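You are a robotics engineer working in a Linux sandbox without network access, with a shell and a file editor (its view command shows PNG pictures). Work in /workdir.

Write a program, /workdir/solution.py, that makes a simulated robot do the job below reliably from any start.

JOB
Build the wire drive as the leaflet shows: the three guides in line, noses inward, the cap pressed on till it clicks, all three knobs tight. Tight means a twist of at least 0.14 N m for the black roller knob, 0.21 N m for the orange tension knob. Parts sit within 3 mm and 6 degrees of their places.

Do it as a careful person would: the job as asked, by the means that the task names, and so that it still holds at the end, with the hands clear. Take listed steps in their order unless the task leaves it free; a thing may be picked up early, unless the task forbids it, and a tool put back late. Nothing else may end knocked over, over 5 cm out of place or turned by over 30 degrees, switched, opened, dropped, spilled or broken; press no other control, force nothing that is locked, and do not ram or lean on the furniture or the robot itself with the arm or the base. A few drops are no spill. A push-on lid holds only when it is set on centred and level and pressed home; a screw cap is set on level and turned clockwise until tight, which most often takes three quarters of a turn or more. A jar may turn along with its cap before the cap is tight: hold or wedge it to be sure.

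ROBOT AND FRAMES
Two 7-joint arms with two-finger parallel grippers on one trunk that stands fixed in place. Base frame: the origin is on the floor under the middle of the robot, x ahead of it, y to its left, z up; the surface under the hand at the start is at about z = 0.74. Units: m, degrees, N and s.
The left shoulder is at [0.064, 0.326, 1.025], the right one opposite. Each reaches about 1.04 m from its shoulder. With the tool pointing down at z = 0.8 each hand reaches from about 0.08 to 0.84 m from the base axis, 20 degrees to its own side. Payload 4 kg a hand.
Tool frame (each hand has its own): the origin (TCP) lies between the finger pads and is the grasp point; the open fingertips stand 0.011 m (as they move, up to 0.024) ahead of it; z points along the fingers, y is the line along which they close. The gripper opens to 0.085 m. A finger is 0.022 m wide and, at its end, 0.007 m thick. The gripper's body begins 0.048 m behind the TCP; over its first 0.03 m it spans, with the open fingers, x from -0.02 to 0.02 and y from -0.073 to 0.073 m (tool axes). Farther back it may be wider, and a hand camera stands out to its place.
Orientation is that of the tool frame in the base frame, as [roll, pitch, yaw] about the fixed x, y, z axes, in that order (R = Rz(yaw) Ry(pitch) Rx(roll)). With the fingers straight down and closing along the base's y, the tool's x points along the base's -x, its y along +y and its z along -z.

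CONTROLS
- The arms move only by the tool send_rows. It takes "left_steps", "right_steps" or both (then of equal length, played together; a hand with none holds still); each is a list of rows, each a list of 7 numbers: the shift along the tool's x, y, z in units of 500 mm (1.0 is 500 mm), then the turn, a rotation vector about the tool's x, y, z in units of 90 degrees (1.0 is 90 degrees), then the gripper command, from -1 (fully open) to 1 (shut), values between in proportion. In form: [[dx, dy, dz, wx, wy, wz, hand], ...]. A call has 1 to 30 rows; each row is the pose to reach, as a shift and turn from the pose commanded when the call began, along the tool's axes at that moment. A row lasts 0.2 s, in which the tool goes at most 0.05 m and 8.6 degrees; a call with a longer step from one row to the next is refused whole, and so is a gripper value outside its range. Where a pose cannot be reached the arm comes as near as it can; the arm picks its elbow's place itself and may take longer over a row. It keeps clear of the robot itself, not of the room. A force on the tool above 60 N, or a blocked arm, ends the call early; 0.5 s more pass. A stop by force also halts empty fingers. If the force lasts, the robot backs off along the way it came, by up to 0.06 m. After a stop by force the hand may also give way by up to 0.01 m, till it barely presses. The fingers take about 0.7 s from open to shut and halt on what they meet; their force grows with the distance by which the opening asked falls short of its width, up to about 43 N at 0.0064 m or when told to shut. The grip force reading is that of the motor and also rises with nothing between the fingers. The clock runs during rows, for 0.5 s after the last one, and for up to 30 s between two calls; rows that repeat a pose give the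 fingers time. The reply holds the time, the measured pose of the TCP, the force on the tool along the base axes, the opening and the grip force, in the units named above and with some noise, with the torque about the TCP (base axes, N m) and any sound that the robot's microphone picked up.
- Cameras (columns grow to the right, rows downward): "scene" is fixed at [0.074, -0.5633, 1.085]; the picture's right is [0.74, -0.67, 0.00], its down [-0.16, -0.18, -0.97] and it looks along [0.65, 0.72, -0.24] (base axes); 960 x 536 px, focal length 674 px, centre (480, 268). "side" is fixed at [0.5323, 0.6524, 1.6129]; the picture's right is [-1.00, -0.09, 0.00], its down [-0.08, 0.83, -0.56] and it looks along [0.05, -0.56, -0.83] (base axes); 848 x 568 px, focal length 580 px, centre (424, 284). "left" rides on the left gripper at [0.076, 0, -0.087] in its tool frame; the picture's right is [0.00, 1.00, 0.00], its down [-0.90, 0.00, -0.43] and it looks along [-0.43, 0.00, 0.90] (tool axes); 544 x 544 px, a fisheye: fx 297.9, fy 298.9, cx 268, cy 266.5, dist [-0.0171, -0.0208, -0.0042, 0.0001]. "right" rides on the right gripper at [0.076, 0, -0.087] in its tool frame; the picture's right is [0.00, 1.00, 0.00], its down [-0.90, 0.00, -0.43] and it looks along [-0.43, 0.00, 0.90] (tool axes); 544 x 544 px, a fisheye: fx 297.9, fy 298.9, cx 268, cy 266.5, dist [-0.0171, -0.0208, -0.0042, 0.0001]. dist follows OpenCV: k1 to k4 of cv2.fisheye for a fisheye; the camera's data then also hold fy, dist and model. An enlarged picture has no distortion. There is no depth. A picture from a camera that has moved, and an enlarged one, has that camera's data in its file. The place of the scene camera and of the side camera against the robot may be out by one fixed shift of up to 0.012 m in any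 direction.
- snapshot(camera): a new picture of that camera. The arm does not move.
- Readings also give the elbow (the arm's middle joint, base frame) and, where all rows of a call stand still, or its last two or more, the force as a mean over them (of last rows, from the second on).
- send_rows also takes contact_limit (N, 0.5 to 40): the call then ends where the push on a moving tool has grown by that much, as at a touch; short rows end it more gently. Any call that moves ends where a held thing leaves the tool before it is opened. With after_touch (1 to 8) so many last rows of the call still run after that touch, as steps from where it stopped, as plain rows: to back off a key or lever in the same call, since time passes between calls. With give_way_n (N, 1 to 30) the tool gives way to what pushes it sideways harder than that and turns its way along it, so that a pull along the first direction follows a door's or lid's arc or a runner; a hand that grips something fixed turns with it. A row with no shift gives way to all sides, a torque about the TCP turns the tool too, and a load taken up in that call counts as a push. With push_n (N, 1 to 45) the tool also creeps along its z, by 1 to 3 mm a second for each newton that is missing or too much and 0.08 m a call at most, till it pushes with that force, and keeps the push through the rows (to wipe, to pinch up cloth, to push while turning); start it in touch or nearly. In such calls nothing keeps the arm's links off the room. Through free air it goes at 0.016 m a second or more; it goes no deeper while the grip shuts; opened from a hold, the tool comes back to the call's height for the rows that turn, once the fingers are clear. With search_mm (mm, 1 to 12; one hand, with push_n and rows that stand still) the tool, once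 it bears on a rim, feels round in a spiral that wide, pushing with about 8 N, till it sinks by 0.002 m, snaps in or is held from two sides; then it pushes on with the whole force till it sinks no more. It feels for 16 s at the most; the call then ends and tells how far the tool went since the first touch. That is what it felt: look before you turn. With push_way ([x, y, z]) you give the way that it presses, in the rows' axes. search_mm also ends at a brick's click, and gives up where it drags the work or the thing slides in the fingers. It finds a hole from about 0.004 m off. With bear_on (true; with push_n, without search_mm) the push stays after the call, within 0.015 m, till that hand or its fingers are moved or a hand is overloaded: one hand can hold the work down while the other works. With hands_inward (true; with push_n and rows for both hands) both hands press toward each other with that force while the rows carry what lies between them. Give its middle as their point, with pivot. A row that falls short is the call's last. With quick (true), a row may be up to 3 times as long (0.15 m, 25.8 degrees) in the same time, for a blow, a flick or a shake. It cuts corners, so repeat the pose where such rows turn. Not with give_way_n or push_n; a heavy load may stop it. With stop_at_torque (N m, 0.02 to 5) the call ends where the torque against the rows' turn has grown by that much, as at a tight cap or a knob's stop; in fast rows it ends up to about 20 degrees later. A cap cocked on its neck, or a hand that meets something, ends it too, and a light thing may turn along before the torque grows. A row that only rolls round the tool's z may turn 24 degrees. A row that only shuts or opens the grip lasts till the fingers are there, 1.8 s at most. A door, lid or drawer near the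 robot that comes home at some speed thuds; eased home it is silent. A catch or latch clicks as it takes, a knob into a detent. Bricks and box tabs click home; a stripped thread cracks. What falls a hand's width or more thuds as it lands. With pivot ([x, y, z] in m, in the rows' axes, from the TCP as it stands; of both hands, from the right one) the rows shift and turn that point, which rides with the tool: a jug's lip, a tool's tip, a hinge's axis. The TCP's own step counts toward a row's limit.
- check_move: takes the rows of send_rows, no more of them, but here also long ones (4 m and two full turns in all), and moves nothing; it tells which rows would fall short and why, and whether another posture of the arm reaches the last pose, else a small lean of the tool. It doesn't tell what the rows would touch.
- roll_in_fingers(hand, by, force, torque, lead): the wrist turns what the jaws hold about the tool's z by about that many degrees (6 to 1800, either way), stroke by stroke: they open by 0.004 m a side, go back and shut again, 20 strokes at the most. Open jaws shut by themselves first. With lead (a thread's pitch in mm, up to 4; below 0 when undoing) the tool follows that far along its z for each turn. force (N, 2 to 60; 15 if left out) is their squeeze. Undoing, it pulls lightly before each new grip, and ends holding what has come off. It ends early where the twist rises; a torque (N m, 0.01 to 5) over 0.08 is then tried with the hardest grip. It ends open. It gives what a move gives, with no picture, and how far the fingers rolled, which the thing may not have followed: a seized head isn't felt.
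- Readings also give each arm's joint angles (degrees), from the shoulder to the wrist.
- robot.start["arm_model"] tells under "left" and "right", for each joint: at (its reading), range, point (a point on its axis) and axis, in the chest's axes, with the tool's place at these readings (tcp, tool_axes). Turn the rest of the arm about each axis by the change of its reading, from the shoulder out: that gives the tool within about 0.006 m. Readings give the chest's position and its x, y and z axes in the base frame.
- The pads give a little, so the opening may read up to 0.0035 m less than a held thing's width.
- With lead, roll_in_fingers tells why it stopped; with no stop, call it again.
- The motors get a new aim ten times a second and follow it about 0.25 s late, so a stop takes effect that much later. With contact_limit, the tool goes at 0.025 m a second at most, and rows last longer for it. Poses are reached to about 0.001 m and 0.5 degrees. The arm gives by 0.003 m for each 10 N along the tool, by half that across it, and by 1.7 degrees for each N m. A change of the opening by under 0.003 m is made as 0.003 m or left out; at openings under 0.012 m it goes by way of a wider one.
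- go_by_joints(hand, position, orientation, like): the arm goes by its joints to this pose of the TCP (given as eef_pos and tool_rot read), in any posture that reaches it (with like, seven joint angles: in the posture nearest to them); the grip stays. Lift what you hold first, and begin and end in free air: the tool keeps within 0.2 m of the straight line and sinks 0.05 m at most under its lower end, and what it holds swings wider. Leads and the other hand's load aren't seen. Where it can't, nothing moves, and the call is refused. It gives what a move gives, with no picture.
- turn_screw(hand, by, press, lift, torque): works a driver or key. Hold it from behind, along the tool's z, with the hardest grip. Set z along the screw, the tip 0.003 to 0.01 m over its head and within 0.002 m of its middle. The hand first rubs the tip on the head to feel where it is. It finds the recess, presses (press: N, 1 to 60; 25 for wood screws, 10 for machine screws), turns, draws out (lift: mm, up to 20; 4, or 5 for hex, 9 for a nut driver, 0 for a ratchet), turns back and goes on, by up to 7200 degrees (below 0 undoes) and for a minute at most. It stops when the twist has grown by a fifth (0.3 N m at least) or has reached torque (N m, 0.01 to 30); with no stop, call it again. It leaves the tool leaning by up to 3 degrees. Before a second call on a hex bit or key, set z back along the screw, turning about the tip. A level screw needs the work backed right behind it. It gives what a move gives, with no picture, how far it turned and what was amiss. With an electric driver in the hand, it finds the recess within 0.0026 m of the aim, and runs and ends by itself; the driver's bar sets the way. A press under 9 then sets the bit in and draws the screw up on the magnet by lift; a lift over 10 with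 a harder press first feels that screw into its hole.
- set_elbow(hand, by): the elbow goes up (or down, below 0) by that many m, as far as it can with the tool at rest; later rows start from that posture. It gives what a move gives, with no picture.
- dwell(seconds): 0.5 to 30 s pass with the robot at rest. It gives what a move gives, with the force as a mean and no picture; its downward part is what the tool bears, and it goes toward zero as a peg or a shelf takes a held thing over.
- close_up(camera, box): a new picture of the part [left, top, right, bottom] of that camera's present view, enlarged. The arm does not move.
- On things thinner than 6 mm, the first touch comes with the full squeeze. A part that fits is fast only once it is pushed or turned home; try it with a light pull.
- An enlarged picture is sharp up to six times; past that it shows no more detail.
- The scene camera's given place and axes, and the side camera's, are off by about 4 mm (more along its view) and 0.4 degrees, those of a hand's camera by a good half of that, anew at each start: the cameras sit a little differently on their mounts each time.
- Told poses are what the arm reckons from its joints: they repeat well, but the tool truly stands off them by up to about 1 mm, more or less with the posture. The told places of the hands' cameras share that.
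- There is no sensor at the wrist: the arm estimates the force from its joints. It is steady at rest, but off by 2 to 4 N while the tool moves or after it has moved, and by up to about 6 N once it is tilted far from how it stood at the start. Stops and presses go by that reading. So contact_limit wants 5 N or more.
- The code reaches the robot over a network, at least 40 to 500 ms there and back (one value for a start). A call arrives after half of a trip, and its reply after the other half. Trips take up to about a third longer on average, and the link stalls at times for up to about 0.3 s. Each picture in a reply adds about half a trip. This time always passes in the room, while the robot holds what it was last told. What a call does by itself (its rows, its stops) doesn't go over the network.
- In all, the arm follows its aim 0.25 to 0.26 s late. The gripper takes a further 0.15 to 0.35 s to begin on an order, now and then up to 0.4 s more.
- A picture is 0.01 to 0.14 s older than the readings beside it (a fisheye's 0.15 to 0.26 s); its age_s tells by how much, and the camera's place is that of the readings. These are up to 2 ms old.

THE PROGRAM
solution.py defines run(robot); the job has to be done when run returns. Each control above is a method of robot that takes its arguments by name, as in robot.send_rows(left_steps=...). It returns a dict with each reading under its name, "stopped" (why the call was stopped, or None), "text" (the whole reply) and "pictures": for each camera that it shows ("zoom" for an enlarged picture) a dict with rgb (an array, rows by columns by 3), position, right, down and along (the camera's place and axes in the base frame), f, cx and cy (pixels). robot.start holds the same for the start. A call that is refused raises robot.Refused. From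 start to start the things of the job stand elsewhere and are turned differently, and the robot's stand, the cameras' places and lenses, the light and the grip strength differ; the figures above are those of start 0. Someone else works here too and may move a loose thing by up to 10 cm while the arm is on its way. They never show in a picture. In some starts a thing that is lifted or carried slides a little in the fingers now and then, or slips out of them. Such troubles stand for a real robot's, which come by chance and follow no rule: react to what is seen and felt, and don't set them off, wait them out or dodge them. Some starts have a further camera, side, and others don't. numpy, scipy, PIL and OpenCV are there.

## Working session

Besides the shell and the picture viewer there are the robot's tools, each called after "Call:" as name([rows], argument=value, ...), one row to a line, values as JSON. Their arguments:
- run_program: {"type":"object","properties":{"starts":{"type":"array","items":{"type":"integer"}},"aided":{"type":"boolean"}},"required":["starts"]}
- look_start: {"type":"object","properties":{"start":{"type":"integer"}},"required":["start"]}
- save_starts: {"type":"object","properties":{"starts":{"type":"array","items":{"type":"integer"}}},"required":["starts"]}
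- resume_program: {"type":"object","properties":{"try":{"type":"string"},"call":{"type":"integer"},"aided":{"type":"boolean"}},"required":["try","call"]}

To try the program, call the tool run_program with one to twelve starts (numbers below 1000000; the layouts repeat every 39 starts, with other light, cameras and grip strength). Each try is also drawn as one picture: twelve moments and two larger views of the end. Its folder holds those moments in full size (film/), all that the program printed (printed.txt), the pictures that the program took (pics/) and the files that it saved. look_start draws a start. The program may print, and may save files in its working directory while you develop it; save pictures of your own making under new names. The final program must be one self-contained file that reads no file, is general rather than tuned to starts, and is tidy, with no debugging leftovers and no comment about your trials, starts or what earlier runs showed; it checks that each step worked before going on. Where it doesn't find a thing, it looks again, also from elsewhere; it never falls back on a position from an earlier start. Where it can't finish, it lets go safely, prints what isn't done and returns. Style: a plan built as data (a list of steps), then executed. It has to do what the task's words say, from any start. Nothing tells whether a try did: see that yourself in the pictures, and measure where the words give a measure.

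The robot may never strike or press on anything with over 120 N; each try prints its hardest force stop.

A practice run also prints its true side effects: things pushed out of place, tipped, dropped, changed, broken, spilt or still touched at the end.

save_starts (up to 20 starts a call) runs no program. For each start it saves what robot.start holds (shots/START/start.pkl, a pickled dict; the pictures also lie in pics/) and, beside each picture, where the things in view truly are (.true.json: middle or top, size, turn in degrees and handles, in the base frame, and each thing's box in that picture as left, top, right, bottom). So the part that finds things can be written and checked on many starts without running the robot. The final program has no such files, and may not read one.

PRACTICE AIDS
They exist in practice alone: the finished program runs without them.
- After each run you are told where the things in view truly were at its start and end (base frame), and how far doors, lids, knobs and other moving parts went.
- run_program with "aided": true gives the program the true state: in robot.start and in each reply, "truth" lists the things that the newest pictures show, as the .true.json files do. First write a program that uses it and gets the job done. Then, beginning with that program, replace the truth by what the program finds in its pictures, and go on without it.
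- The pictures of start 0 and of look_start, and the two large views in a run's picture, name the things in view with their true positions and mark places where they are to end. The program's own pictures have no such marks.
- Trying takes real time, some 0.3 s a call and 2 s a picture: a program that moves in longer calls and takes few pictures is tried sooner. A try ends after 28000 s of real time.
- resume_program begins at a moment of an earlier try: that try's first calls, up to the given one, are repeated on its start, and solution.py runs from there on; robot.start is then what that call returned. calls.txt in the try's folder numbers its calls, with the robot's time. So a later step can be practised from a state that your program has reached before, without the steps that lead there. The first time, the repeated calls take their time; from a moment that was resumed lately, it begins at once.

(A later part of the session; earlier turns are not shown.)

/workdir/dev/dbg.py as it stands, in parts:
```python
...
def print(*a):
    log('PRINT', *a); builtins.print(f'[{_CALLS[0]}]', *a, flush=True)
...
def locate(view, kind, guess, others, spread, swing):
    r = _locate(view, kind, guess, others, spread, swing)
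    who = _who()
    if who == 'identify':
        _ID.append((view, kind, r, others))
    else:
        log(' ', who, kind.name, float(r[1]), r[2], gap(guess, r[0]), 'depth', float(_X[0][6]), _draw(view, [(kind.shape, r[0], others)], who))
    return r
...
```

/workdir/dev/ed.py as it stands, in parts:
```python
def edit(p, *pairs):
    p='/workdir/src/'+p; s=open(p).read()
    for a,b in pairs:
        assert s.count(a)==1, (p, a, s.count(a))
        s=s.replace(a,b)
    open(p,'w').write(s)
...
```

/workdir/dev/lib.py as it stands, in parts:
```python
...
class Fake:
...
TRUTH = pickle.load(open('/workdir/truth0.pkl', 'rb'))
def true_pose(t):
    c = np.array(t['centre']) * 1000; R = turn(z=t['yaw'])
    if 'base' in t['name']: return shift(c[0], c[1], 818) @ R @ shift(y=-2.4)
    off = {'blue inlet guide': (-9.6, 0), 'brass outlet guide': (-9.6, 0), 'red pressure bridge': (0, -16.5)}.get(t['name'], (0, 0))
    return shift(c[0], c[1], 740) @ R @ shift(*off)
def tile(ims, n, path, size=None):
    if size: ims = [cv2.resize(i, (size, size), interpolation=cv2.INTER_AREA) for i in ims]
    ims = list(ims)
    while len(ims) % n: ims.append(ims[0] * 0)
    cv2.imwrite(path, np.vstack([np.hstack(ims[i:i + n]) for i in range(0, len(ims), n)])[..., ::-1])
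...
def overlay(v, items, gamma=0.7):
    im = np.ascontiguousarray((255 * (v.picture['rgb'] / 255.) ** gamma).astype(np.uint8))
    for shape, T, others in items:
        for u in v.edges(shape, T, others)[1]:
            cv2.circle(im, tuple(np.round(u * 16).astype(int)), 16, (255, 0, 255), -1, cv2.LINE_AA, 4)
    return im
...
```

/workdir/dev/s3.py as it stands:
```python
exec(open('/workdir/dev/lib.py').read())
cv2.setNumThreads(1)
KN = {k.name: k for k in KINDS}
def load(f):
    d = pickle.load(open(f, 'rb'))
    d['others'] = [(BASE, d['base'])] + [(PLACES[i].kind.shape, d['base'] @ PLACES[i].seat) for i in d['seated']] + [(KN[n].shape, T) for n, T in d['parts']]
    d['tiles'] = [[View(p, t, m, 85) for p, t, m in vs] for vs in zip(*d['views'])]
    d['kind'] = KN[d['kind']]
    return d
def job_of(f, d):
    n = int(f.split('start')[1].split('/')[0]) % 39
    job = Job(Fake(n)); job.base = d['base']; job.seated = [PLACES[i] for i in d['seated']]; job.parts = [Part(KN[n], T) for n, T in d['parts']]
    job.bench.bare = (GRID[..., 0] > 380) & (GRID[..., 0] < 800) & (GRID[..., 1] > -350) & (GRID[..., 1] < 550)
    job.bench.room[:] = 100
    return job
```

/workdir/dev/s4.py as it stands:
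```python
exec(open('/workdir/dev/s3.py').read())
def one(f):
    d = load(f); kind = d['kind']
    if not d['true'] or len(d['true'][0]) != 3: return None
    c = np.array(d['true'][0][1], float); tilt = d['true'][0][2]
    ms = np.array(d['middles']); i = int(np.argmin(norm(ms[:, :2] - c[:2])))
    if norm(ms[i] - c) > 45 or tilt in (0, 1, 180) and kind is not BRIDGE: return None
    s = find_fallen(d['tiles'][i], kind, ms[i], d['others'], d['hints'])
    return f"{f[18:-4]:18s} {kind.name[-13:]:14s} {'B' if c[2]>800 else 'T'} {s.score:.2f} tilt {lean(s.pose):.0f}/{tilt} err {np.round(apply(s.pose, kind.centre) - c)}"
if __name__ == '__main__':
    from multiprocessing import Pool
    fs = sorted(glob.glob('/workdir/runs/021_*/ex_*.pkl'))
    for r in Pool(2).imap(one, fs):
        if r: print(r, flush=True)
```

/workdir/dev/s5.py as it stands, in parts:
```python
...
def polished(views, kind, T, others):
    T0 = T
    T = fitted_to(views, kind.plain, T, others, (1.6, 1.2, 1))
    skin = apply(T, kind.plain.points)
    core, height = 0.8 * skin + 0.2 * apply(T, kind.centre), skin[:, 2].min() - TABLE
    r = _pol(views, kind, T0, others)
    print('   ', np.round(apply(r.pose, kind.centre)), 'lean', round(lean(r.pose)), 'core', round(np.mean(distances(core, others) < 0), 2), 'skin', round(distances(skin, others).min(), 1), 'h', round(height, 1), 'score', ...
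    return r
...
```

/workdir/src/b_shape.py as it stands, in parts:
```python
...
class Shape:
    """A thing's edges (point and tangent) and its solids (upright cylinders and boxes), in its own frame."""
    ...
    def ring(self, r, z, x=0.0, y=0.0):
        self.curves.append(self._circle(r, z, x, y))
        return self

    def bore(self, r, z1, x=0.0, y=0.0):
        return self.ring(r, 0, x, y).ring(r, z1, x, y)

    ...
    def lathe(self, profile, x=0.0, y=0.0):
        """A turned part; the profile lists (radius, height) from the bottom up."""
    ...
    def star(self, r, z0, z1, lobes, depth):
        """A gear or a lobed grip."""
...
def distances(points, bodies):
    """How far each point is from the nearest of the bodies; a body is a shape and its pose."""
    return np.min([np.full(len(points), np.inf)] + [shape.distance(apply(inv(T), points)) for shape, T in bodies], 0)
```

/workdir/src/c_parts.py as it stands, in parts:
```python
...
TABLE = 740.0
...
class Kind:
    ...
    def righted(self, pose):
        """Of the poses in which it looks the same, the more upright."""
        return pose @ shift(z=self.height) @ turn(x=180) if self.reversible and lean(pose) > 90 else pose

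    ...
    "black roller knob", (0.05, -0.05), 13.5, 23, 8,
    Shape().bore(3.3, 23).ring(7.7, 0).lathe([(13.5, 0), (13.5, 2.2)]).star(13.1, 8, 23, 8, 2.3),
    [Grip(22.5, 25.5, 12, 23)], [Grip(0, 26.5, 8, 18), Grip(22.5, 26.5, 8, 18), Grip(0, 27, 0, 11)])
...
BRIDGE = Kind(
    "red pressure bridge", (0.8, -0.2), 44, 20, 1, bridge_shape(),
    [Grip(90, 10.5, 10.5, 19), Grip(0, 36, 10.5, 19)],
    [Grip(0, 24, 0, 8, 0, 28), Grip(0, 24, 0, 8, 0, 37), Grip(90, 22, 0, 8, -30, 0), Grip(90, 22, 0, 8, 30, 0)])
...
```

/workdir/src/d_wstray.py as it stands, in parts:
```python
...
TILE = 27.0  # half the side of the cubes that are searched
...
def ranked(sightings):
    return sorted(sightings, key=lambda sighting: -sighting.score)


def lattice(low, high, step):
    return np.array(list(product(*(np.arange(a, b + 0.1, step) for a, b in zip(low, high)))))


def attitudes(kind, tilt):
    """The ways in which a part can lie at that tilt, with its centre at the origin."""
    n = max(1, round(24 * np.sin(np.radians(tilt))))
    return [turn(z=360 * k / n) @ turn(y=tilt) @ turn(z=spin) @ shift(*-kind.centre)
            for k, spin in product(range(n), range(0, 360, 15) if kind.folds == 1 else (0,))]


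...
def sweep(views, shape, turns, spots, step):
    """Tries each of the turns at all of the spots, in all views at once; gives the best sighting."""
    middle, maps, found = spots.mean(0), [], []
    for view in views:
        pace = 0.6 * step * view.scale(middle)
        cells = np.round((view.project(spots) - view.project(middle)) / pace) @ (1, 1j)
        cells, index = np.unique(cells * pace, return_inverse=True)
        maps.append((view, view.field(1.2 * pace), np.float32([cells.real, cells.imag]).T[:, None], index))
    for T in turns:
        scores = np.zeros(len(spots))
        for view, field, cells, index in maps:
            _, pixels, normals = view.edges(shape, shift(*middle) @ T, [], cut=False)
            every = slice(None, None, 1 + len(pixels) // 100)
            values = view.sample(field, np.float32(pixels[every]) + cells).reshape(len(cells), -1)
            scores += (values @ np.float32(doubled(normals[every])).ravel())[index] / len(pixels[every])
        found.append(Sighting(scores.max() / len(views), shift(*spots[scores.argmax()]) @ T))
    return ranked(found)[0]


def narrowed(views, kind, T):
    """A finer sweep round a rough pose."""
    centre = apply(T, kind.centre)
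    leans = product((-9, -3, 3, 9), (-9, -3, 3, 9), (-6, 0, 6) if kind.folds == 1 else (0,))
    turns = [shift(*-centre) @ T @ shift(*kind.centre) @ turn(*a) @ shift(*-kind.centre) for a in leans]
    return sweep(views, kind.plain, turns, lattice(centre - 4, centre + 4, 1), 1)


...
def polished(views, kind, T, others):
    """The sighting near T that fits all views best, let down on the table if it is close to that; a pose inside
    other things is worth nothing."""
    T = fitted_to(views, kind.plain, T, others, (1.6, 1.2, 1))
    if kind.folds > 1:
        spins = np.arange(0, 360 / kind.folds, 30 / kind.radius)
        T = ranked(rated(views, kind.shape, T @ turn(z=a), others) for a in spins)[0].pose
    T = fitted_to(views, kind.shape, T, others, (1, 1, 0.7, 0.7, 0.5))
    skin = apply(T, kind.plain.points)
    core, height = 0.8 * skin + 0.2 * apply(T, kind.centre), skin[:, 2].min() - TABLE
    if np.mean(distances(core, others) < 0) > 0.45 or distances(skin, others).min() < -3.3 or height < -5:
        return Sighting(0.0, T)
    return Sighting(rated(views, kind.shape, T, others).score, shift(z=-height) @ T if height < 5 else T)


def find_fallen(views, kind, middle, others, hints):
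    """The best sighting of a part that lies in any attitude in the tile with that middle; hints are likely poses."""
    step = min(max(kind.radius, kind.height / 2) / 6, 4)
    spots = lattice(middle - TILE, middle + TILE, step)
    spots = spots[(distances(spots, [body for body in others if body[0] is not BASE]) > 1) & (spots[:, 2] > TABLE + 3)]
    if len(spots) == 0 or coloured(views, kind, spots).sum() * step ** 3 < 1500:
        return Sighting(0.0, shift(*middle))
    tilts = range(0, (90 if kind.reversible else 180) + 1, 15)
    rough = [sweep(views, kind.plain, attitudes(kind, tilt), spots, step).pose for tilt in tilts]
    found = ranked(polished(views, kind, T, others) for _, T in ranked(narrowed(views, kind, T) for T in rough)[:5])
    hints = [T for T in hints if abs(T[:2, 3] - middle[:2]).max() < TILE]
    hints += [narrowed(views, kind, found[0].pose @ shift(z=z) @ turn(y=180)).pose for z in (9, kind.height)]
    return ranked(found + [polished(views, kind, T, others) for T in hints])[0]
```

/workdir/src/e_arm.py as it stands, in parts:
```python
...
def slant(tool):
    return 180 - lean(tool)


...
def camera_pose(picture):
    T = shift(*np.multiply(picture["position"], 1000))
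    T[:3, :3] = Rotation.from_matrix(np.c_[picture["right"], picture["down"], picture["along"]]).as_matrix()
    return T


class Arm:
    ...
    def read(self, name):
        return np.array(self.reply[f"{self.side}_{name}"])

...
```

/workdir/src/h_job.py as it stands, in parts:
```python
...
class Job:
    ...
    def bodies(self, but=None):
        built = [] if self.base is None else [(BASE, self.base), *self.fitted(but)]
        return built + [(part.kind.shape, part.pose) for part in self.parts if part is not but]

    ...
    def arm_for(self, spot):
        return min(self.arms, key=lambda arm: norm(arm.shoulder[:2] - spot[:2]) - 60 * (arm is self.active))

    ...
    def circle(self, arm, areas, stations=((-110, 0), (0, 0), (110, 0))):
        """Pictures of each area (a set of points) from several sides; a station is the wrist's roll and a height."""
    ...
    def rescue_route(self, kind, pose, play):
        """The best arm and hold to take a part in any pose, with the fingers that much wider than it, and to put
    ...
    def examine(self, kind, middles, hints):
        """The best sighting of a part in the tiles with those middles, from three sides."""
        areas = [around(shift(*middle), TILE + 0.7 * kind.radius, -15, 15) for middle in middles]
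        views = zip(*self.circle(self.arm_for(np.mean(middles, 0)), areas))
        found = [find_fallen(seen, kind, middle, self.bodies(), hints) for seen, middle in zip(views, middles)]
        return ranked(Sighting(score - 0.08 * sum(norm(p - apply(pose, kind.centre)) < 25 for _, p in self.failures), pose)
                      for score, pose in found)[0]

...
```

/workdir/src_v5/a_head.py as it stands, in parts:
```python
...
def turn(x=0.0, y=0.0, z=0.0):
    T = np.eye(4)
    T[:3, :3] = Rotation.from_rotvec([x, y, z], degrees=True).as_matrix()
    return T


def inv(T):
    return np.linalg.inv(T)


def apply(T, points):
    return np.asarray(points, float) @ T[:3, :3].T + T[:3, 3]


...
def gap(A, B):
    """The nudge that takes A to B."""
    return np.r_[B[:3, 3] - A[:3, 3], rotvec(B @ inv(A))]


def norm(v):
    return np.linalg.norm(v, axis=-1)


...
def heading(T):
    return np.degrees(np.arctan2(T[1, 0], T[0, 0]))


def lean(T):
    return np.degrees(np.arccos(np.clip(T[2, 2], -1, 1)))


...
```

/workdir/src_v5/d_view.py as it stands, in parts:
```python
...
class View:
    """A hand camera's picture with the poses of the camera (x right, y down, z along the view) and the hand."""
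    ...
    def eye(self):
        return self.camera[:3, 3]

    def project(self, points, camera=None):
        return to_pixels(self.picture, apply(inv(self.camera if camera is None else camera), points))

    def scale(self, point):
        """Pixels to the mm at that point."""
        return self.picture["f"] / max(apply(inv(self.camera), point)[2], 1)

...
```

View /tmp/a.png

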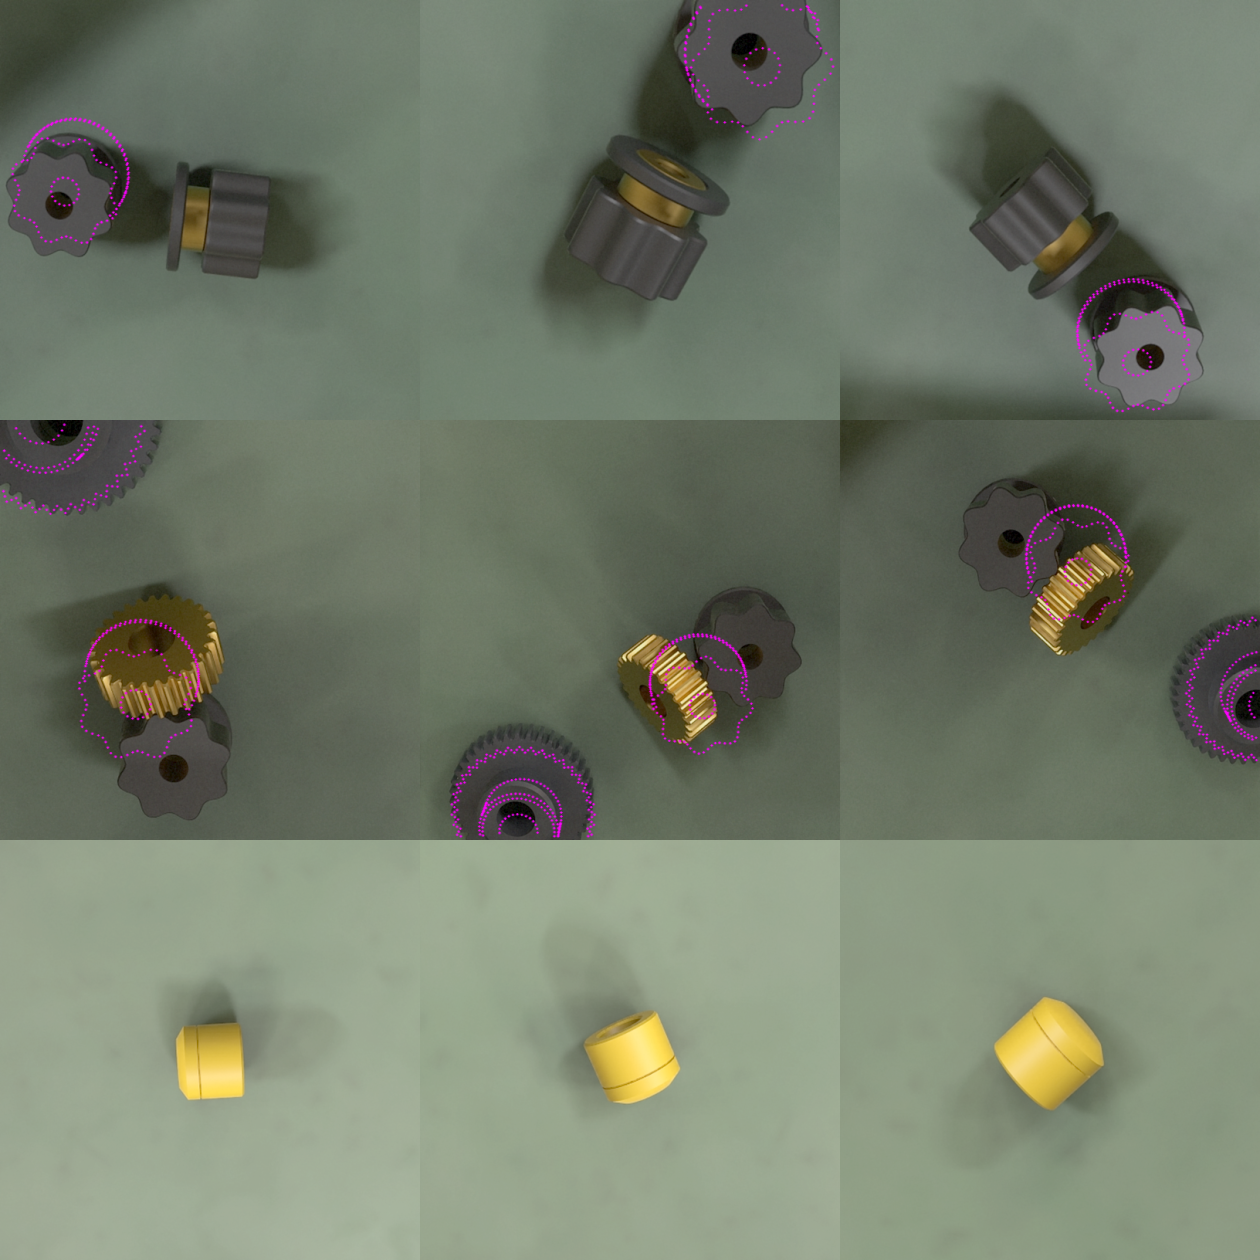

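```bash
cd /workdir; cat > dev/s7.py <<'EOF'
exec(open('/workdir/dev/s3.py').read())
ims = []
for f in sys.argv[2:]:
    d = load(f); kind = d['kind']
    c = np.array(d['true'][0][1], float) + 0.5; tilt = d['true'][0][2]
    ms = np.array(d['middles']); i = int(np.argmin(norm(ms[:, :2] - c[:2])))
    views = d['tiles'][i]
    step = min(max(kind.radius, kind.height / 2) / 6, 4)
    spots = lattice(ms[i] - TILE, ms[i] + TILE, step)
    spots = spots[spots[:, 2] > TABLE + 3]
    for t in range(0, 181, 15):
        s = sweep(views, kind.plain, attitudes(kind, t), spots, step); n = narrowed(views, kind, s.pose)
        print(t, round(s.score, 2), np.round(apply(s.pose, kind.centre) - c), round(n.score, 2), round(lean(n.pose)))
    s = sweep(views, kind.plain, attitudes(kind, tilt), lattice(c - 2, c + 2, 1), 1); n = narrowed(views, kind, s.pose)
    p = polished(views, kind, n.pose, [])
    print('true', s.score, n.score, p.score, lean(p.pose), apply(p.pose, kind.centre) - c)
    for v in views:
        im = overlay(v, [(kind.shape, p.pose, [])], 0.6)
        u = v.project(c).astype(int); h = int(v.scale(c) * 22)
        ims.append(im[max(0, u[1] - h):u[1] + h, max(0, u[0] - h):u[0] + h])
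tile(ims, 3, sys.argv[1], 480)
EOF
OMP_NUM_THREADS=1 python3 dev/s7.py /tmp/a.png runs/021_start84/ex_0818.pkl runs/021_start94/ex_0281.pkl
```

```text
0 0.51 [ -2.   2. -10.] 0.46 4
15 0.48 [-4.  4. -8.] 0.45 18
30 0.51 [-8.  6. -6.] 0.47 33
45 0.49 [-11.   6.  -8.] 0.46 37
60 0.35 [ -6.   6. -10.] 0.36 57
75 0.36 [-6. -1. -8.] 0.37 84
90 0.43 [ -6.   6. -10.] 0.44 87
105 0.33 [-2.  2.  6.] 0.35 108
120 0.32 [ 25. -19.  -6.] 0.32 129
135 0.46 [ 28. -19.  -8.] 0.35 144
150 0.43 [ 28. -21.  -6.] 0.38 159
165 0.45 [-2.  2. -8.] 0.43 168
180 0.44 [ -4.   2. -10.] 0.42 171
true 0.5462645292282104 0.5229378143946329 0.4997008624791798 91.43291396028663 [-0.11 -1.42 -0.25]
0 0.68 [ 0.  1. -6.] 0.66 4
15 0.69 [-1.  1. -4.] 0.64 7
30 0.64 [-1.  2.  2.] 0.61 34
45 0.62 [-1.  1.  2.] 0.61 36
60 0.55 [0. 1. 2.] 0.59 51
75 0.45 [ 0. -1.  2.] 0.52 66
90 0.49 [ 0.  1. -1.] 0.58 93
105 0.49 [0. 1. 2.] 0.53 114
120 0.55 [ 0.  1. -1.] 0.56 129
135 0.59 [-1.  2. -1.] 0.56 138
150 0.6 [ 0.  1. -1.] 0.57 159
165 0.62 [ 0.  1. -1.] 0.58 162
180 0.58 [ 0.  1. -2.] 0.56 176
true 0.6020570000012716 0.5717572172482809 0.557400968406891 88.68738998018017 [ 0.23  0.3  -0.44]
```

View /tmp/a.png

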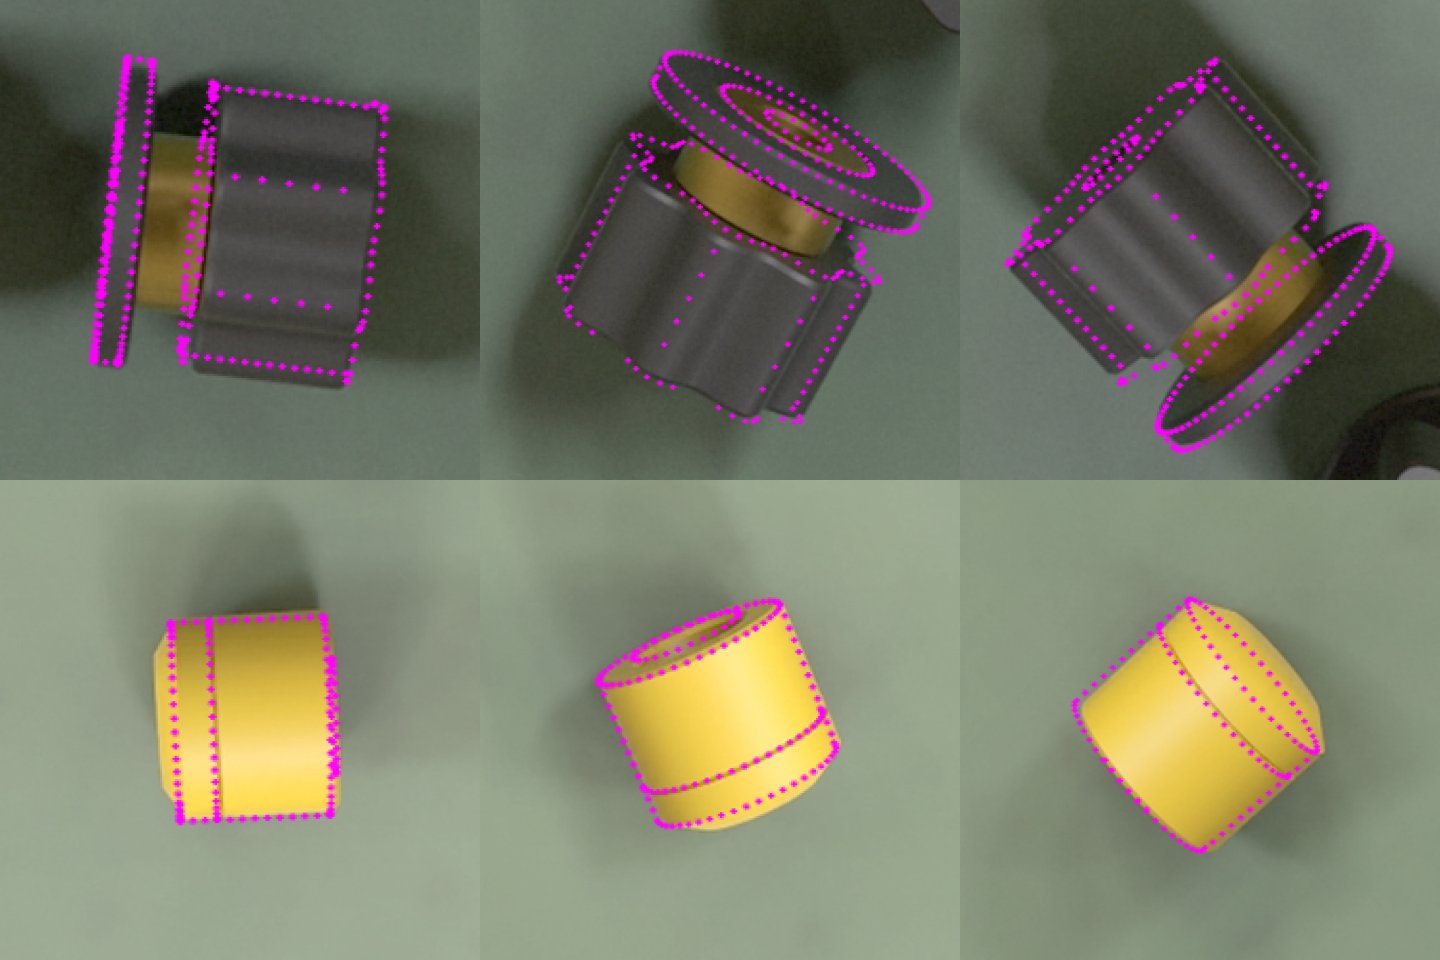

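```bash
cd /workdir; cat dev/ed.py; cat > /tmp/e.py <<'EOF'
exec(open('/workdir/dev/ed.py').read())
edit('d_wstray.py',
("""        scores = np.zeros(len(spots))
""", """        sunk = spots[:, 2] + apply(T, shape.points)[:, 2].min() < TABLE - step - 1
        scores = -10.0 * sunk
"""),
("""    found = ranked(polished(views, kind, T, others) for _, T in ranked(narrowed(views, kind, T) for T in rough)[:5])
""", """    found = ranked(polished(views, kind, narrowed(views, kind, T).pose, others) for T in rough)
"""),
("""    if np.mean(distances(core, others) < 0) > 0.45 or distances(skin, others).min() < -3.3 or height < -5:
""", """    built = [(shape, pose) for shape, pose in others if pose[2, 3] > TABLE + 1]
    if np.mean(distances(core, others) < 0) > 0.5 or distances(skin, built).min() < -3.3 or height < -5:
"""))
edit('c_parts.py',
("""Shape().bore(3.3, 23).ring(7.7, 0).lathe([(13.5, 0), (13.5, 2.2)]).star(13.1, 8, 23, 8, 2.3),""",
 """Shape().bore(3.3, 23).ring(7.7, 0).lathe([(13.5, 0), (13.5, 2.2), (7.9, 2.2), (7.9, 9)]).star(13.1, 9, 23, 8, 2.3),"""))
EOF
python3 /tmp/e.py; time OMP_NUM_THREADS=1 python3 dev/s4.py
```

```text
def edit(p, *pairs):
    p='/workdir/src/'+p; s=open(p).read()
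    for a,b in pairs:
        assert s.count(a)==1, (p, a, s.count(a))
        s=s.replace(a,b)
    open(p,'w').write(s)
def between(p, a, b, new):
    p='/workdir/src/'+p; s=open(p).read()
    i=s.index(a); j=s.index(b, i) if b else len(s)
    open(p,'w').write(s[:i]+new+s[j:])
start79/ex_0170    brass pinion   B 0.40 tilt 90/90 err [-1. -1.  0.]
start79/ex_0256    brass pinion   B 0.41 tilt 89/90 err [-1. -1. -0.]
start79/ex_0359    brass pinion   B 0.35 tilt 91/90 err [ 0. -0.  0.]
start81/ex_0174     centre guide  T 0.57 tilt 90/90 err [1. 1. 0.]
start81/ex_0211     centre guide  T 0.49 tilt 92/90 err [-0.  0.  0.]
start81/ex_0248     centre guide  T 0.48 tilt 91/90 err [-1. -0.  0.]
start81/ex_0292     centre guide  T 0.47 tilt 91/90 err [-1.  1.  0.]
start81/ex_0337     centre guide  T 0.45 tilt 92/90 err [-1. -0.  2.]
start81/ex_0405     centre guide  T 0.45 tilt 94/90 err [-1. -0.  1.]
start81/ex_0457     centre guide  T 0.50 tilt 91/90 err [-0.  1.  0.]
start81/ex_0503     centre guide  T 0.50 tilt 92/90 err [-1. -0.  0.]
start81/ex_0574     centre guide  T 0.45 tilt 90/90 err [-0.  0.  2.]
start82/ex_0203     centre guide  T 0.61 tilt 91/90 err [1. 0. 0.]
start82/ex_0235     centre guide  T 0.57 tilt 87/90 err [-0. -0.  1.]
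start82/ex_0707    k roller knob  T 0.60 tilt 92/91 err [-0.  0.  0.]
start82/ex_1248    e inlet guide  T 0.73 tilt 90/90 err [-0.  0. -7.]
start84/ex_0577    ck drive gear  T 0.52 tilt 90/90 err [-0.  1. -0.]
start84/ex_0818    k roller knob  T 0.58 tilt 91/91 err [ 1. -1.  0.]
start84/ex_0906    k roller knob  T 0.58 tilt 91/91 err [ 0. -1.  0.]
start84/ex_1055    k roller knob  T 0.33 tilt 5/91 err [-0.  1. -0.]
start84/ex_1168    k roller knob  T 0.32 tilt 86/91 err [-0.  5.  8.]
start84/ex_1323    k roller knob  T 0.57 tilt 90/91 err [ 0. -1.  0.]
start84/ex_1340    k roller knob  T 0.34 tilt 87/91 err [0. 4. 1.]
start84/ex_1422    k roller knob  T 0.60 tilt 90/91 err [ 1. -1.  0.]
start84/ex_1502    k roller knob  T 0.64 tilt 92/91 err [-1.  0.  0.]
start85/ex_0810    essure bridge  T 0.84 tilt 1/0 err [5. 8. 1.]
start87/ex_0219     centre guide  T 0.63 tilt 87/90 err [ 0. -0.  1.]
start87/ex_0452    ck drive gear  B 0.60 tilt 89/89 err [-0.  1. -1.]
start87/ex_0987    essure roller  T 0.63 tilt 94/94 err [-0. -0. -0.]
start87/ex_1186    essure bridge  T 0.84 tilt 1/0 err [-2. -9.  1.]
start87/ex_1234    essure bridge  T 0.84 tilt 1/0 err [-6. -7.  1.]
start89/ex_0884     outlet guide  T 0.73 tilt 90/90 err [ 3. -7. -0.]
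start90/ex_0139    brass pinion   T 0.30 tilt 100/120 err [-8. 12. 17.]
start90/ex_0647    brass pinion   T 0.30 tilt 80/120 err [-6. 13. 16.]
start94/ex_0281    low shaft cap  T 0.56 tilt 89/88 err [1. 1. 0.]
start94/ex_0301    low shaft cap  T 0.59 tilt 89/88 err [0. 1. 0.]
start94/ex_0860    e inlet guide  T 0.69 tilt 90/90 err [-0.  0. -7.]
start95/ex_0886    essure roller  T 0.58 tilt 94/94 err [ 0. -0. -0.]
start96/ex_0402    ck drive gear  T 0.47 tilt 91/90 err [-1.  0.  1.]
start96/ex_0465    ck drive gear  T 0.52 tilt 90/90 err [-1.  0.  1.]
start96/ex_0703    k roller knob  T 0.60 tilt 91/91 err [1. 0. 0.]
start96/ex_1035    essure bridge  T 0.81 tilt 1/0 err [9. 3. 0.]
real	3m28.828s
user	6m38.355s
sys	0m1.959s
```

```bash
cd /workdir; cat > dev/s8.py <<'EOF'
exec(open('/workdir/dev/s3.py').read())
def one(f):
    d = load(f); kind = d['kind']
    c = np.array(d['true'][0][1], float) + 0.5; tilt = d['true'][0][2]
    ms = np.array(d['middles']); i = int(np.argmin(norm(ms[:, :2] - c[:2])))
    views = d['tiles'][i]; out = [f]
    for div in (6, 8):
        step = min(max(kind.radius, kind.height / 2) / div, 4)
        spots = lattice(ms[i] - TILE, ms[i] + TILE, step)
        spots = spots[spots[:, 2] > TABLE + 3]
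        t0 = time.time()
        ss = ranked(sweep(views, kind.plain, [T], spots, step) for T in attitudes(kind, round(tilt / 15) * 15))
        out.append(f'  {div} ' + ' | '.join(f'{s.score:.2f} {np.round(apply(s.pose, kind.centre) - c).astype(int)}' for s in ss[:6]))
    return '\n'.join(out)
from multiprocessing import Pool
for r in Pool(2).imap(one, sys.argv[1:]): print(r)
EOF
OMP_NUM_THREADS=1 python3 dev/s8.py runs/021_start84/ex_{1055,1168,1340}.pkl runs/021_start90/ex_{0139,0647}.pkl
```

```text
runs/021_start84/ex_1055.pkl
  6 0.39 [-2 -4 -1] | 0.38 [-2  5  1] | 0.31 [-4  5 -1] | 0.31 [ 0  3 -1] | 0.30 [-9  5 -1] | 0.29 [-4  1 -1]
  8 0.46 [-1 -3 -2] | 0.37 [-1  6  5] | 0.31 [-5  6  2] | 0.31 [-6  4 -2] | 0.30 [0 2 3] | 0.29 [-6  4 -2]
runs/021_start84/ex_1168.pkl
  6 0.39 [-2  3 -1] | 0.37 [-2 -4 -1] | 0.32 [-6  7 -1] | 0.31 [ 1  3 -1] | 0.30 [-8  5 -1] | 0.28 [-6  0 -1]
  8 0.45 [-1 -3  0] | 0.39 [-1  5  5] | 0.32 [-6  4 -2] | 0.31 [-6  7 -2] | 0.31 [1 4 0] | 0.28 [-6  4 -2]
runs/021_start84/ex_1340.pkl
  6 0.39 [-2  5 -1] | 0.36 [1 1 1] | 0.30 [-2  5  1] | 0.30 [-6  8 -1] | 0.30 [-6  5 -1] | 0.28 [ 32 -31  -1]
  8 0.43 [ 0 -1 -2] | 0.39 [-2  4 -2] | 0.34 [-7  4 -2] | 0.30 [-2  4  0] | 0.29 [ 30 -18  -2] | 0.27 [-7  4 -2]
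runs/021_start90/ex_0139.pkl
  6 0.60 [-3 -1 -3] | 0.51 [-3 -1 -3] | 0.43 [ 0 -1 -1] | 0.34 [-3 -1 -3] | 0.33 [-3 -1 -3] | 0.31 [-3  1  6]
  8 0.62 [-2  0 -2] | 0.50 [-2  0  0] | 0.38 [ 0  0 -2] | 0.28 [-2  0  0] | 0.28 [  0 -25   2] | 0.27 [-2  0 -2]
runs/021_start90/ex_0647.pkl
  6 0.61 [-1  0 -1] | 0.53 [-3  0 -3] | 0.43 [-1  0 -3] | 0.34 [-3  0 -3] | 0.34 [-1  0 -1] | 0.31 [-3  2 -3]
  8 0.62 [-1  0 -2] | 0.51 [-3  0  0] | 0.39 [-1  0  0] | 0.28 [-1 -2 -2] | 0.28 [-3  0 -2] | 0.27 [ -1 -24   4]
```

```bash
cd /workdir; cat > /tmp/e.py <<'EOF'
exec(open('/workdir/dev/ed.py').read())
edit('d_wstray.py',
('''in all views at once; gives the best sighting."""''', '''in all views at once; gives each turn's best sighting, ranked."""'''),
("""    return ranked(found)[0]


def narrowed""", """    return ranked(found)


def narrowed"""),
("""    return sweep(views, kind.plain, turns, lattice(centre - 4, centre + 4, 1), 1)
""", """    return sweep(views, kind.plain, turns, lattice(centre - 4, centre + 4, 1), 1)[0].pose
"""),
("""    tilts = range(0, (90 if kind.reversible else 180) + 1, 15)
    rough = [sweep(views, kind.plain, attitudes(kind, tilt), spots, step).pose for tilt in tilts]
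    found = ranked(polished(views, kind, narrowed(views, kind, T).pose, others) for T in rough)
""", """    rough = [T for tilt in range(0, (90 if kind.reversible else 180) + 1, 15)
             for _, T in sweep(views, kind.plain, attitudes(kind, tilt), spots, step)[:3 if tilt == 90 else 1]]
    found = ranked(polished(views, kind, narrowed(views, kind, T), others) for T in rough)
"""),
("turn(y=180)).pose for z", "turn(y=180)) for z"))
edit('h_job.py',
("""        views = zip(*self.circle(self.arm_for(np.mean(middles, 0)), areas))
""", """        views = list(zip(*self.circle(self.arm_for(np.mean(middles, 0)), areas)))
        for part in self.parts:  # a falling part may have shoved its neighbours
            if norm(part.pose[:3, 3] - middles[0]) < TILE + part.kind.radius:
                fit = max((locate(view, part.kind, part.pose, [], 20, 180) for view in views[0]), key=lambda f: f.score)
                part.pose = fit.pose if fit.score > 0.55 and fit.count > 100 else part.pose
"""))
EOF
python3 /tmp/e.py; cat > dev/s4.py <<'EOF'
exec(open('/workdir/dev/s3.py').read())
def one(f):
    d = load(f); kind = d['kind']
    if not d['true'] or len(d['true'][0]) != 3: return None
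    c = np.array(d['true'][0][1], float); tilt = d['true'][0][2]
    ms = np.array(d['middles']); i = int(np.argmin(norm(ms[:, :2] - c[:2])))
    if norm(ms[i] - c) > 45 or tilt in (0, 1, 180) and kind is not BRIDGE: return None
    job = job_of(f, d); note = ''
    for part in job.parts:
        if norm(part.pose[:3, 3] - ms[0]) < TILE + part.kind.radius:
            fit = max((locate(view, part.kind, part.pose, [], 20, 180) for view in d['tiles'][0]), key=lambda f: f.score)
            note += f' [{part.kind.name[-11:]} {fit.score:.2f} {fit.count} {np.round(gap(part.pose, fit.pose)[:2])}]'
            part.pose = fit.pose if fit.score > 0.55 and fit.count > 100 else part.pose
    t = time.time()
    s = find_fallen(d['tiles'][i], kind, ms[i], job.bodies(), d['hints'])
    return f"{f[18:-4]:18s} {kind.name[-13:]:14s} {'B' if c[2]>800 else 'T'} {s.score:.2f} tilt {lean(s.pose):.0f}/{tilt} err {np.round(apply(s.pose, kind.centre) - c)} {time.time() - t:.0f}s" + note
if __name__ == '__main__':
    from multiprocessing import Pool
    fs = sorted(f for p in sys.argv[1:] for f in glob.glob(f'/workdir/runs/{p}/ex_*.pkl'))
    for r in Pool(2).imap(one, fs):
        if r: print(r, flush=True)
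EOF
time OMP_NUM_THREADS=1 python3 dev/s4.py '021_start84' '021_start90' '021_start9[4-6]' '021_start87'
```

```text
start84/ex_0577    ck drive gear  T 0.52 tilt 90/90 err [-0.  1. -0.] 8s
start84/ex_0818    k roller knob  T 0.58 tilt 91/91 err [ 1. -1.  0.] 11s [roller knob 0.88 99 [3. 2.]]
start84/ex_0906    k roller knob  T 0.58 tilt 91/91 err [ 0. -1.  0.] 10s
start84/ex_1055    k roller knob  T 0.53 tilt 90/91 err [ 0. -0.  1.] 11s [roller knob 0.87 161 [3. 3.]]
start84/ex_1168    k roller knob  T 0.56 tilt 91/91 err [ 1. -1.  0.] 11s [roller knob 0.87 162 [3. 2.]]
start84/ex_1323    k roller knob  T 0.57 tilt 90/91 err [ 0. -1.  0.] 11s
start84/ex_1340    k roller knob  T 0.57 tilt 91/91 err [ 1. -1.  0.] 10s [roller knob 0.90 143 [3. 2.]]
start84/ex_1422    k roller knob  T 0.60 tilt 90/91 err [ 1. -1.  0.] 11s
start84/ex_1502    k roller knob  T 0.64 tilt 92/91 err [-1.  0.  0.] 10s
start87/ex_0219     centre guide  T 0.63 tilt 87/90 err [ 0. -0.  1.] 13s
start87/ex_0452    ck drive gear  B 0.60 tilt 89/89 err [-0.  1. -1.] 7s
start87/ex_0987    essure roller  T 0.63 tilt 94/94 err [-0. -0. -0.] 9s
start87/ex_1186    essure bridge  T 0.84 tilt 1/0 err [-2. -9.  1.] 21s
start87/ex_1234    essure bridge  T 0.84 tilt 1/0 err [-6. -7.  1.] 22s
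start90/ex_0139    brass pinion   T 0.44 tilt 60/120 err [-1.  0.  0.] 4s [roller knob 0.82 165 [  5. -17.]]
start90/ex_0647    brass pinion   T 0.46 tilt 60/120 err [-1.  0.  0.] 4s [roller knob 0.83 165 [  5. -17.]]
start94/ex_0281    low shaft cap  T 0.56 tilt 89/88 err [1. 1. 0.] 4s
start94/ex_0301    low shaft cap  T 0.59 tilt 89/88 err [0. 1. 0.] 5s
start94/ex_0860    e inlet guide  T 0.69 tilt 90/90 err [-0.  0. -7.] 16s
start95/ex_0886    essure roller  T 0.58 tilt 94/94 err [ 0. -0. -0.] 8s
start96/ex_0402    ck drive gear  T 0.47 tilt 91/90 err [-1.  0.  1.] 7s
start96/ex_0465    ck drive gear  T 0.52 tilt 90/90 err [-1.  0.  1.] 8s
start96/ex_0703    k roller knob  T 0.60 tilt 91/91 err [1. 0. 0.] 11s
start96/ex_1035    essure bridge  T 0.81 tilt 1/0 err [9. 3. 0.] 22s
real	2m18.793s
user	4m14.528s
sys	0m1.568s
```

```bash
cd /workdir; cat > dev/s9.py <<'EOF'
exec(open('/workdir/dev/s3.py').read())
def one(f):
    d = load(f); kind = d['kind']
    job = job_of(f, d)
    s = ranked(find_fallen(t, kind, m, job.bodies(), d['hints']) for t, m in zip(d['tiles'], d['middles']))[0]
    pose = kind.righted(s.pose)
    out = [f"{f} {kind.name} {s.score:.2f} lean {lean(pose):.0f} at {apply(pose, kind.centre)} in base {apply(inv(job.base), apply(pose, kind.centre))} xaxis {pose[:3, 0]}"]
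    out.append('  near: ' + str([(p.kind.name, round(norm(p.pose[:2, 3] - pose[:2, 3]))) for p in job.parts if norm(p.pose[:2, 3] - pose[:2, 3]) < 110]))
    for name, parts in (('all', job.parts), ('none', [])):
        job.parts = parts
        for play in (8, 3):
            t = time.time(); r = job.rescue_route(kind, pose, play)
            out.append(f'  {name} play {play} cost {r.cost:.1f} {time.time() - t:.0f}s ' + (f'{r.arm.side} {r.hold.grip} tilt {r.hold.tilt} slants {slant(r.take):.0f} {slant(r.put):.0f} to lean {lean(r.put @ inv(r.hold.tool)):.0f}' if r.arm else ''))
            if r.arm: break
    return '\n'.join(out)
from multiprocessing import Pool
for r in Pool(2).imap(one, sys.argv[1:]): print(r, flush=True)
EOF
OMP_NUM_THREADS=1 python3 dev/s9.py runs/021_start89/ex_0884.pkl runs/021_start94/ex_0860.pkl runs/021_start92/ex_0169.pkl runs/021_start81/ex_0574.pkl runs/021_start84/ex_0818.pkl runs/021_start79/ex_0170.pkl
```

```text
multiprocessing.pool.RemoteTraceback: 
"""
Traceback (most recent call last):
  File "/workdir/dev/s9.py", line 12, in one
    t = time.time(); r = job.rescue_route(kind, pose, play)
                         ~~~~~~~~~~~~~~~~^^^^^^^^^^^^^^^^^^
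  File "<string>", line 1333, in rescue_route
  File "<string>", line 1356, in free_spot
ValueError: attempt to get argmax of an empty sequence
"""

The above exception was the direct cause of the following exception:

Traceback (most recent call last):
  File "/workdir/dev/s9.py", line 17, in <module>
    for r in Pool(2).imap(one, sys.argv[1:]): print(r, flush=True)
             ~~~~~~~~~~~~^^^^^^^^^^^^^^^^^^^
ValueError: attempt to get argmax of an empty sequence
```

```bash
cd /workdir; sed -i 's/    job.bench.room\[:\] = 100/    job.bench.room[:] = 100; job.bench.vacant = job.bench.bare.copy()/' dev/s3.py
OMP_NUM_THREADS=1 python3 dev/s9.py runs/021_start89/ex_0884.pkl runs/021_start94/ex_0860.pkl runs/021_start92/ex_0169.pkl runs/021_start81/ex_0574.pkl runs/021_start84/ex_0818.pkl runs/021_start79/ex_0170.pkl
```

```text
runs/021_start89/ex_0884.pkl brass outlet guide 0.73 lean 90 at [690.62 -83.07 748.94] in base [143.17  80.9  -69.33] xaxis [-0.39  0.92 -0.01]
  near: [('red pressure bridge', 87)]
  all play 8 cost 20.9 1s right Grip(heading=0, width=32, low=-6, high=6, x=0.0, y=0.0, axial=True) tilt -180 slants 1 0 to lean 90
  none play 8 cost 20.9 1s right Grip(heading=0, width=32, low=-6, high=6, x=0.0, y=0.0, axial=True) tilt -180 slants 1 0 to lean 90
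runs/021_start94/ex_0860.pkl blue inlet guide 0.69 lean 90 at [472.67  48.27 748.79] in base [-29.3  109.46 -69.1 ] xaxis [ 0.   -0.01  1.  ]
  near: []
  all play 8 cost 32.5 2s left Grip(heading=0, width=32, low=-6, high=6, x=0.0, y=0.0, axial=True) tilt -30 slants 60 30 to lean 90
  none play 8 cost 32.5 1s left Grip(heading=0, width=32, low=-6, high=6, x=0.0, y=0.0, axial=True) tilt -30 slants 60 30 to lean 90
runs/021_start92/ex_0169.pkl brass pinion 0.57 lean 1 at [493.53 158.92 745.13] in base [-59.09 -76.55 -72.71] xaxis [ 0.51 -0.86  0.01]
  near: [('yellow shaft cap', 68), ('black drive gear', 46)]
  all play 8 cost inf 4s 
  all play 3 cost inf 3s 
  none play 8 cost inf 3s 
  none play 3 cost inf 2s 
runs/021_start81/ex_0574.pkl white centre guide 0.46 lean 91 at [ 448.91 -207.8   747.15] in base [  68.65 -286.99  -70.53] xaxis [-0.47  0.84  0.28]
  near: [('blue inlet guide', 70)]
  all play 8 cost 10.6 5s right Grip(heading=165, width=14, low=20.5, high=29, x=0.0, y=0.0, axial=False) tilt 45 slants 46 45 to lean 0
  none play 8 cost 10.4 1s right Grip(heading=165, width=14, low=20.5, high=29, x=0.0, y=0.0, axial=False) tilt 45 slants 46 45 to lean 0
runs/021_start84/ex_0818.pkl black roller knob 0.58 lean 91 at [605.52 292.19 753.32] in base [ -4.64 165.39 -64.59] xaxis [-0.1  -0.2  -0.98]
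  near: [('black roller knob', 26)]
  all play 8 cost 11.6 2s left Grip(heading=0, width=26.5, low=8, high=18, x=0.0, y=0.0, axial=False) tilt 60 slants 33 60 to lean 0
  none play 8 cost 12.4 1s left Grip(heading=0, width=26.5, low=8, high=18, x=0.0, y=0.0, axial=False) tilt 60 slants 33 60 to lean 0
runs/021_start79/ex_0170.pkl brass pinion 0.40 lean 90 at [550.27  32.33 832.22] in base [-33.33 -37.99  14.09] xaxis [-0.04  0.18  0.98]
  near: []
  all play 8 cost 16.6 17s left Grip(heading=0, width=27, low=2.5, high=10, x=0.0, y=0.0, axial=False) tilt 60 slants 30 60 to lean 0
  none play 8 cost 16.9 8s left Grip(heading=0, width=27, low=2.5, high=10, x=0.0, y=0.0, axial=False) tilt 60 slants 30 60 to lean 0
```

```bash
cd /workdir; cat > /tmp/u.py <<'EOF'
exec(open('/workdir/dev/lib.py').read())
ims = []
for n in (0, 3, 5, 8, 11, 14):
    p = Fake(n).start['pictures']['scene']
    t = next(t for t in TRUTH[n] if 'base' in t['name']); B = true_pose(t)
    v = View(p, np.eye(4), camera_pose(p), 0)
    u = v.project(apply(B, (0, 0, -30))).astype(int); h = int(v.scale(B[:3, 3]) * 135)
    im = p['rgb'][max(0, u[1] - h * 2 // 3):u[1] + h * 2 // 3, max(0, u[0] - h):u[0] + h]
    ims.append(cv2.resize((255 * (im / 255.) ** 0.6).astype(np.uint8), (660, 440), interpolation=cv2.INTER_CUBIC)); print(n, heading(B), B[:2, 3])
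tile(ims, 2, '/tmp/a.png')
EOF
python3 /tmp/u.py
```

```text
0 -94.0 [663.61 -13.83]
3 -28.0 [524.87  77.88]
5 92.99999999999999 [600.4  136.13]
8 158.0 [566.9   43.23]
11 -81.0 [590.63  46.62]
14 -89.99999999999999 [569.6 100. ]
```

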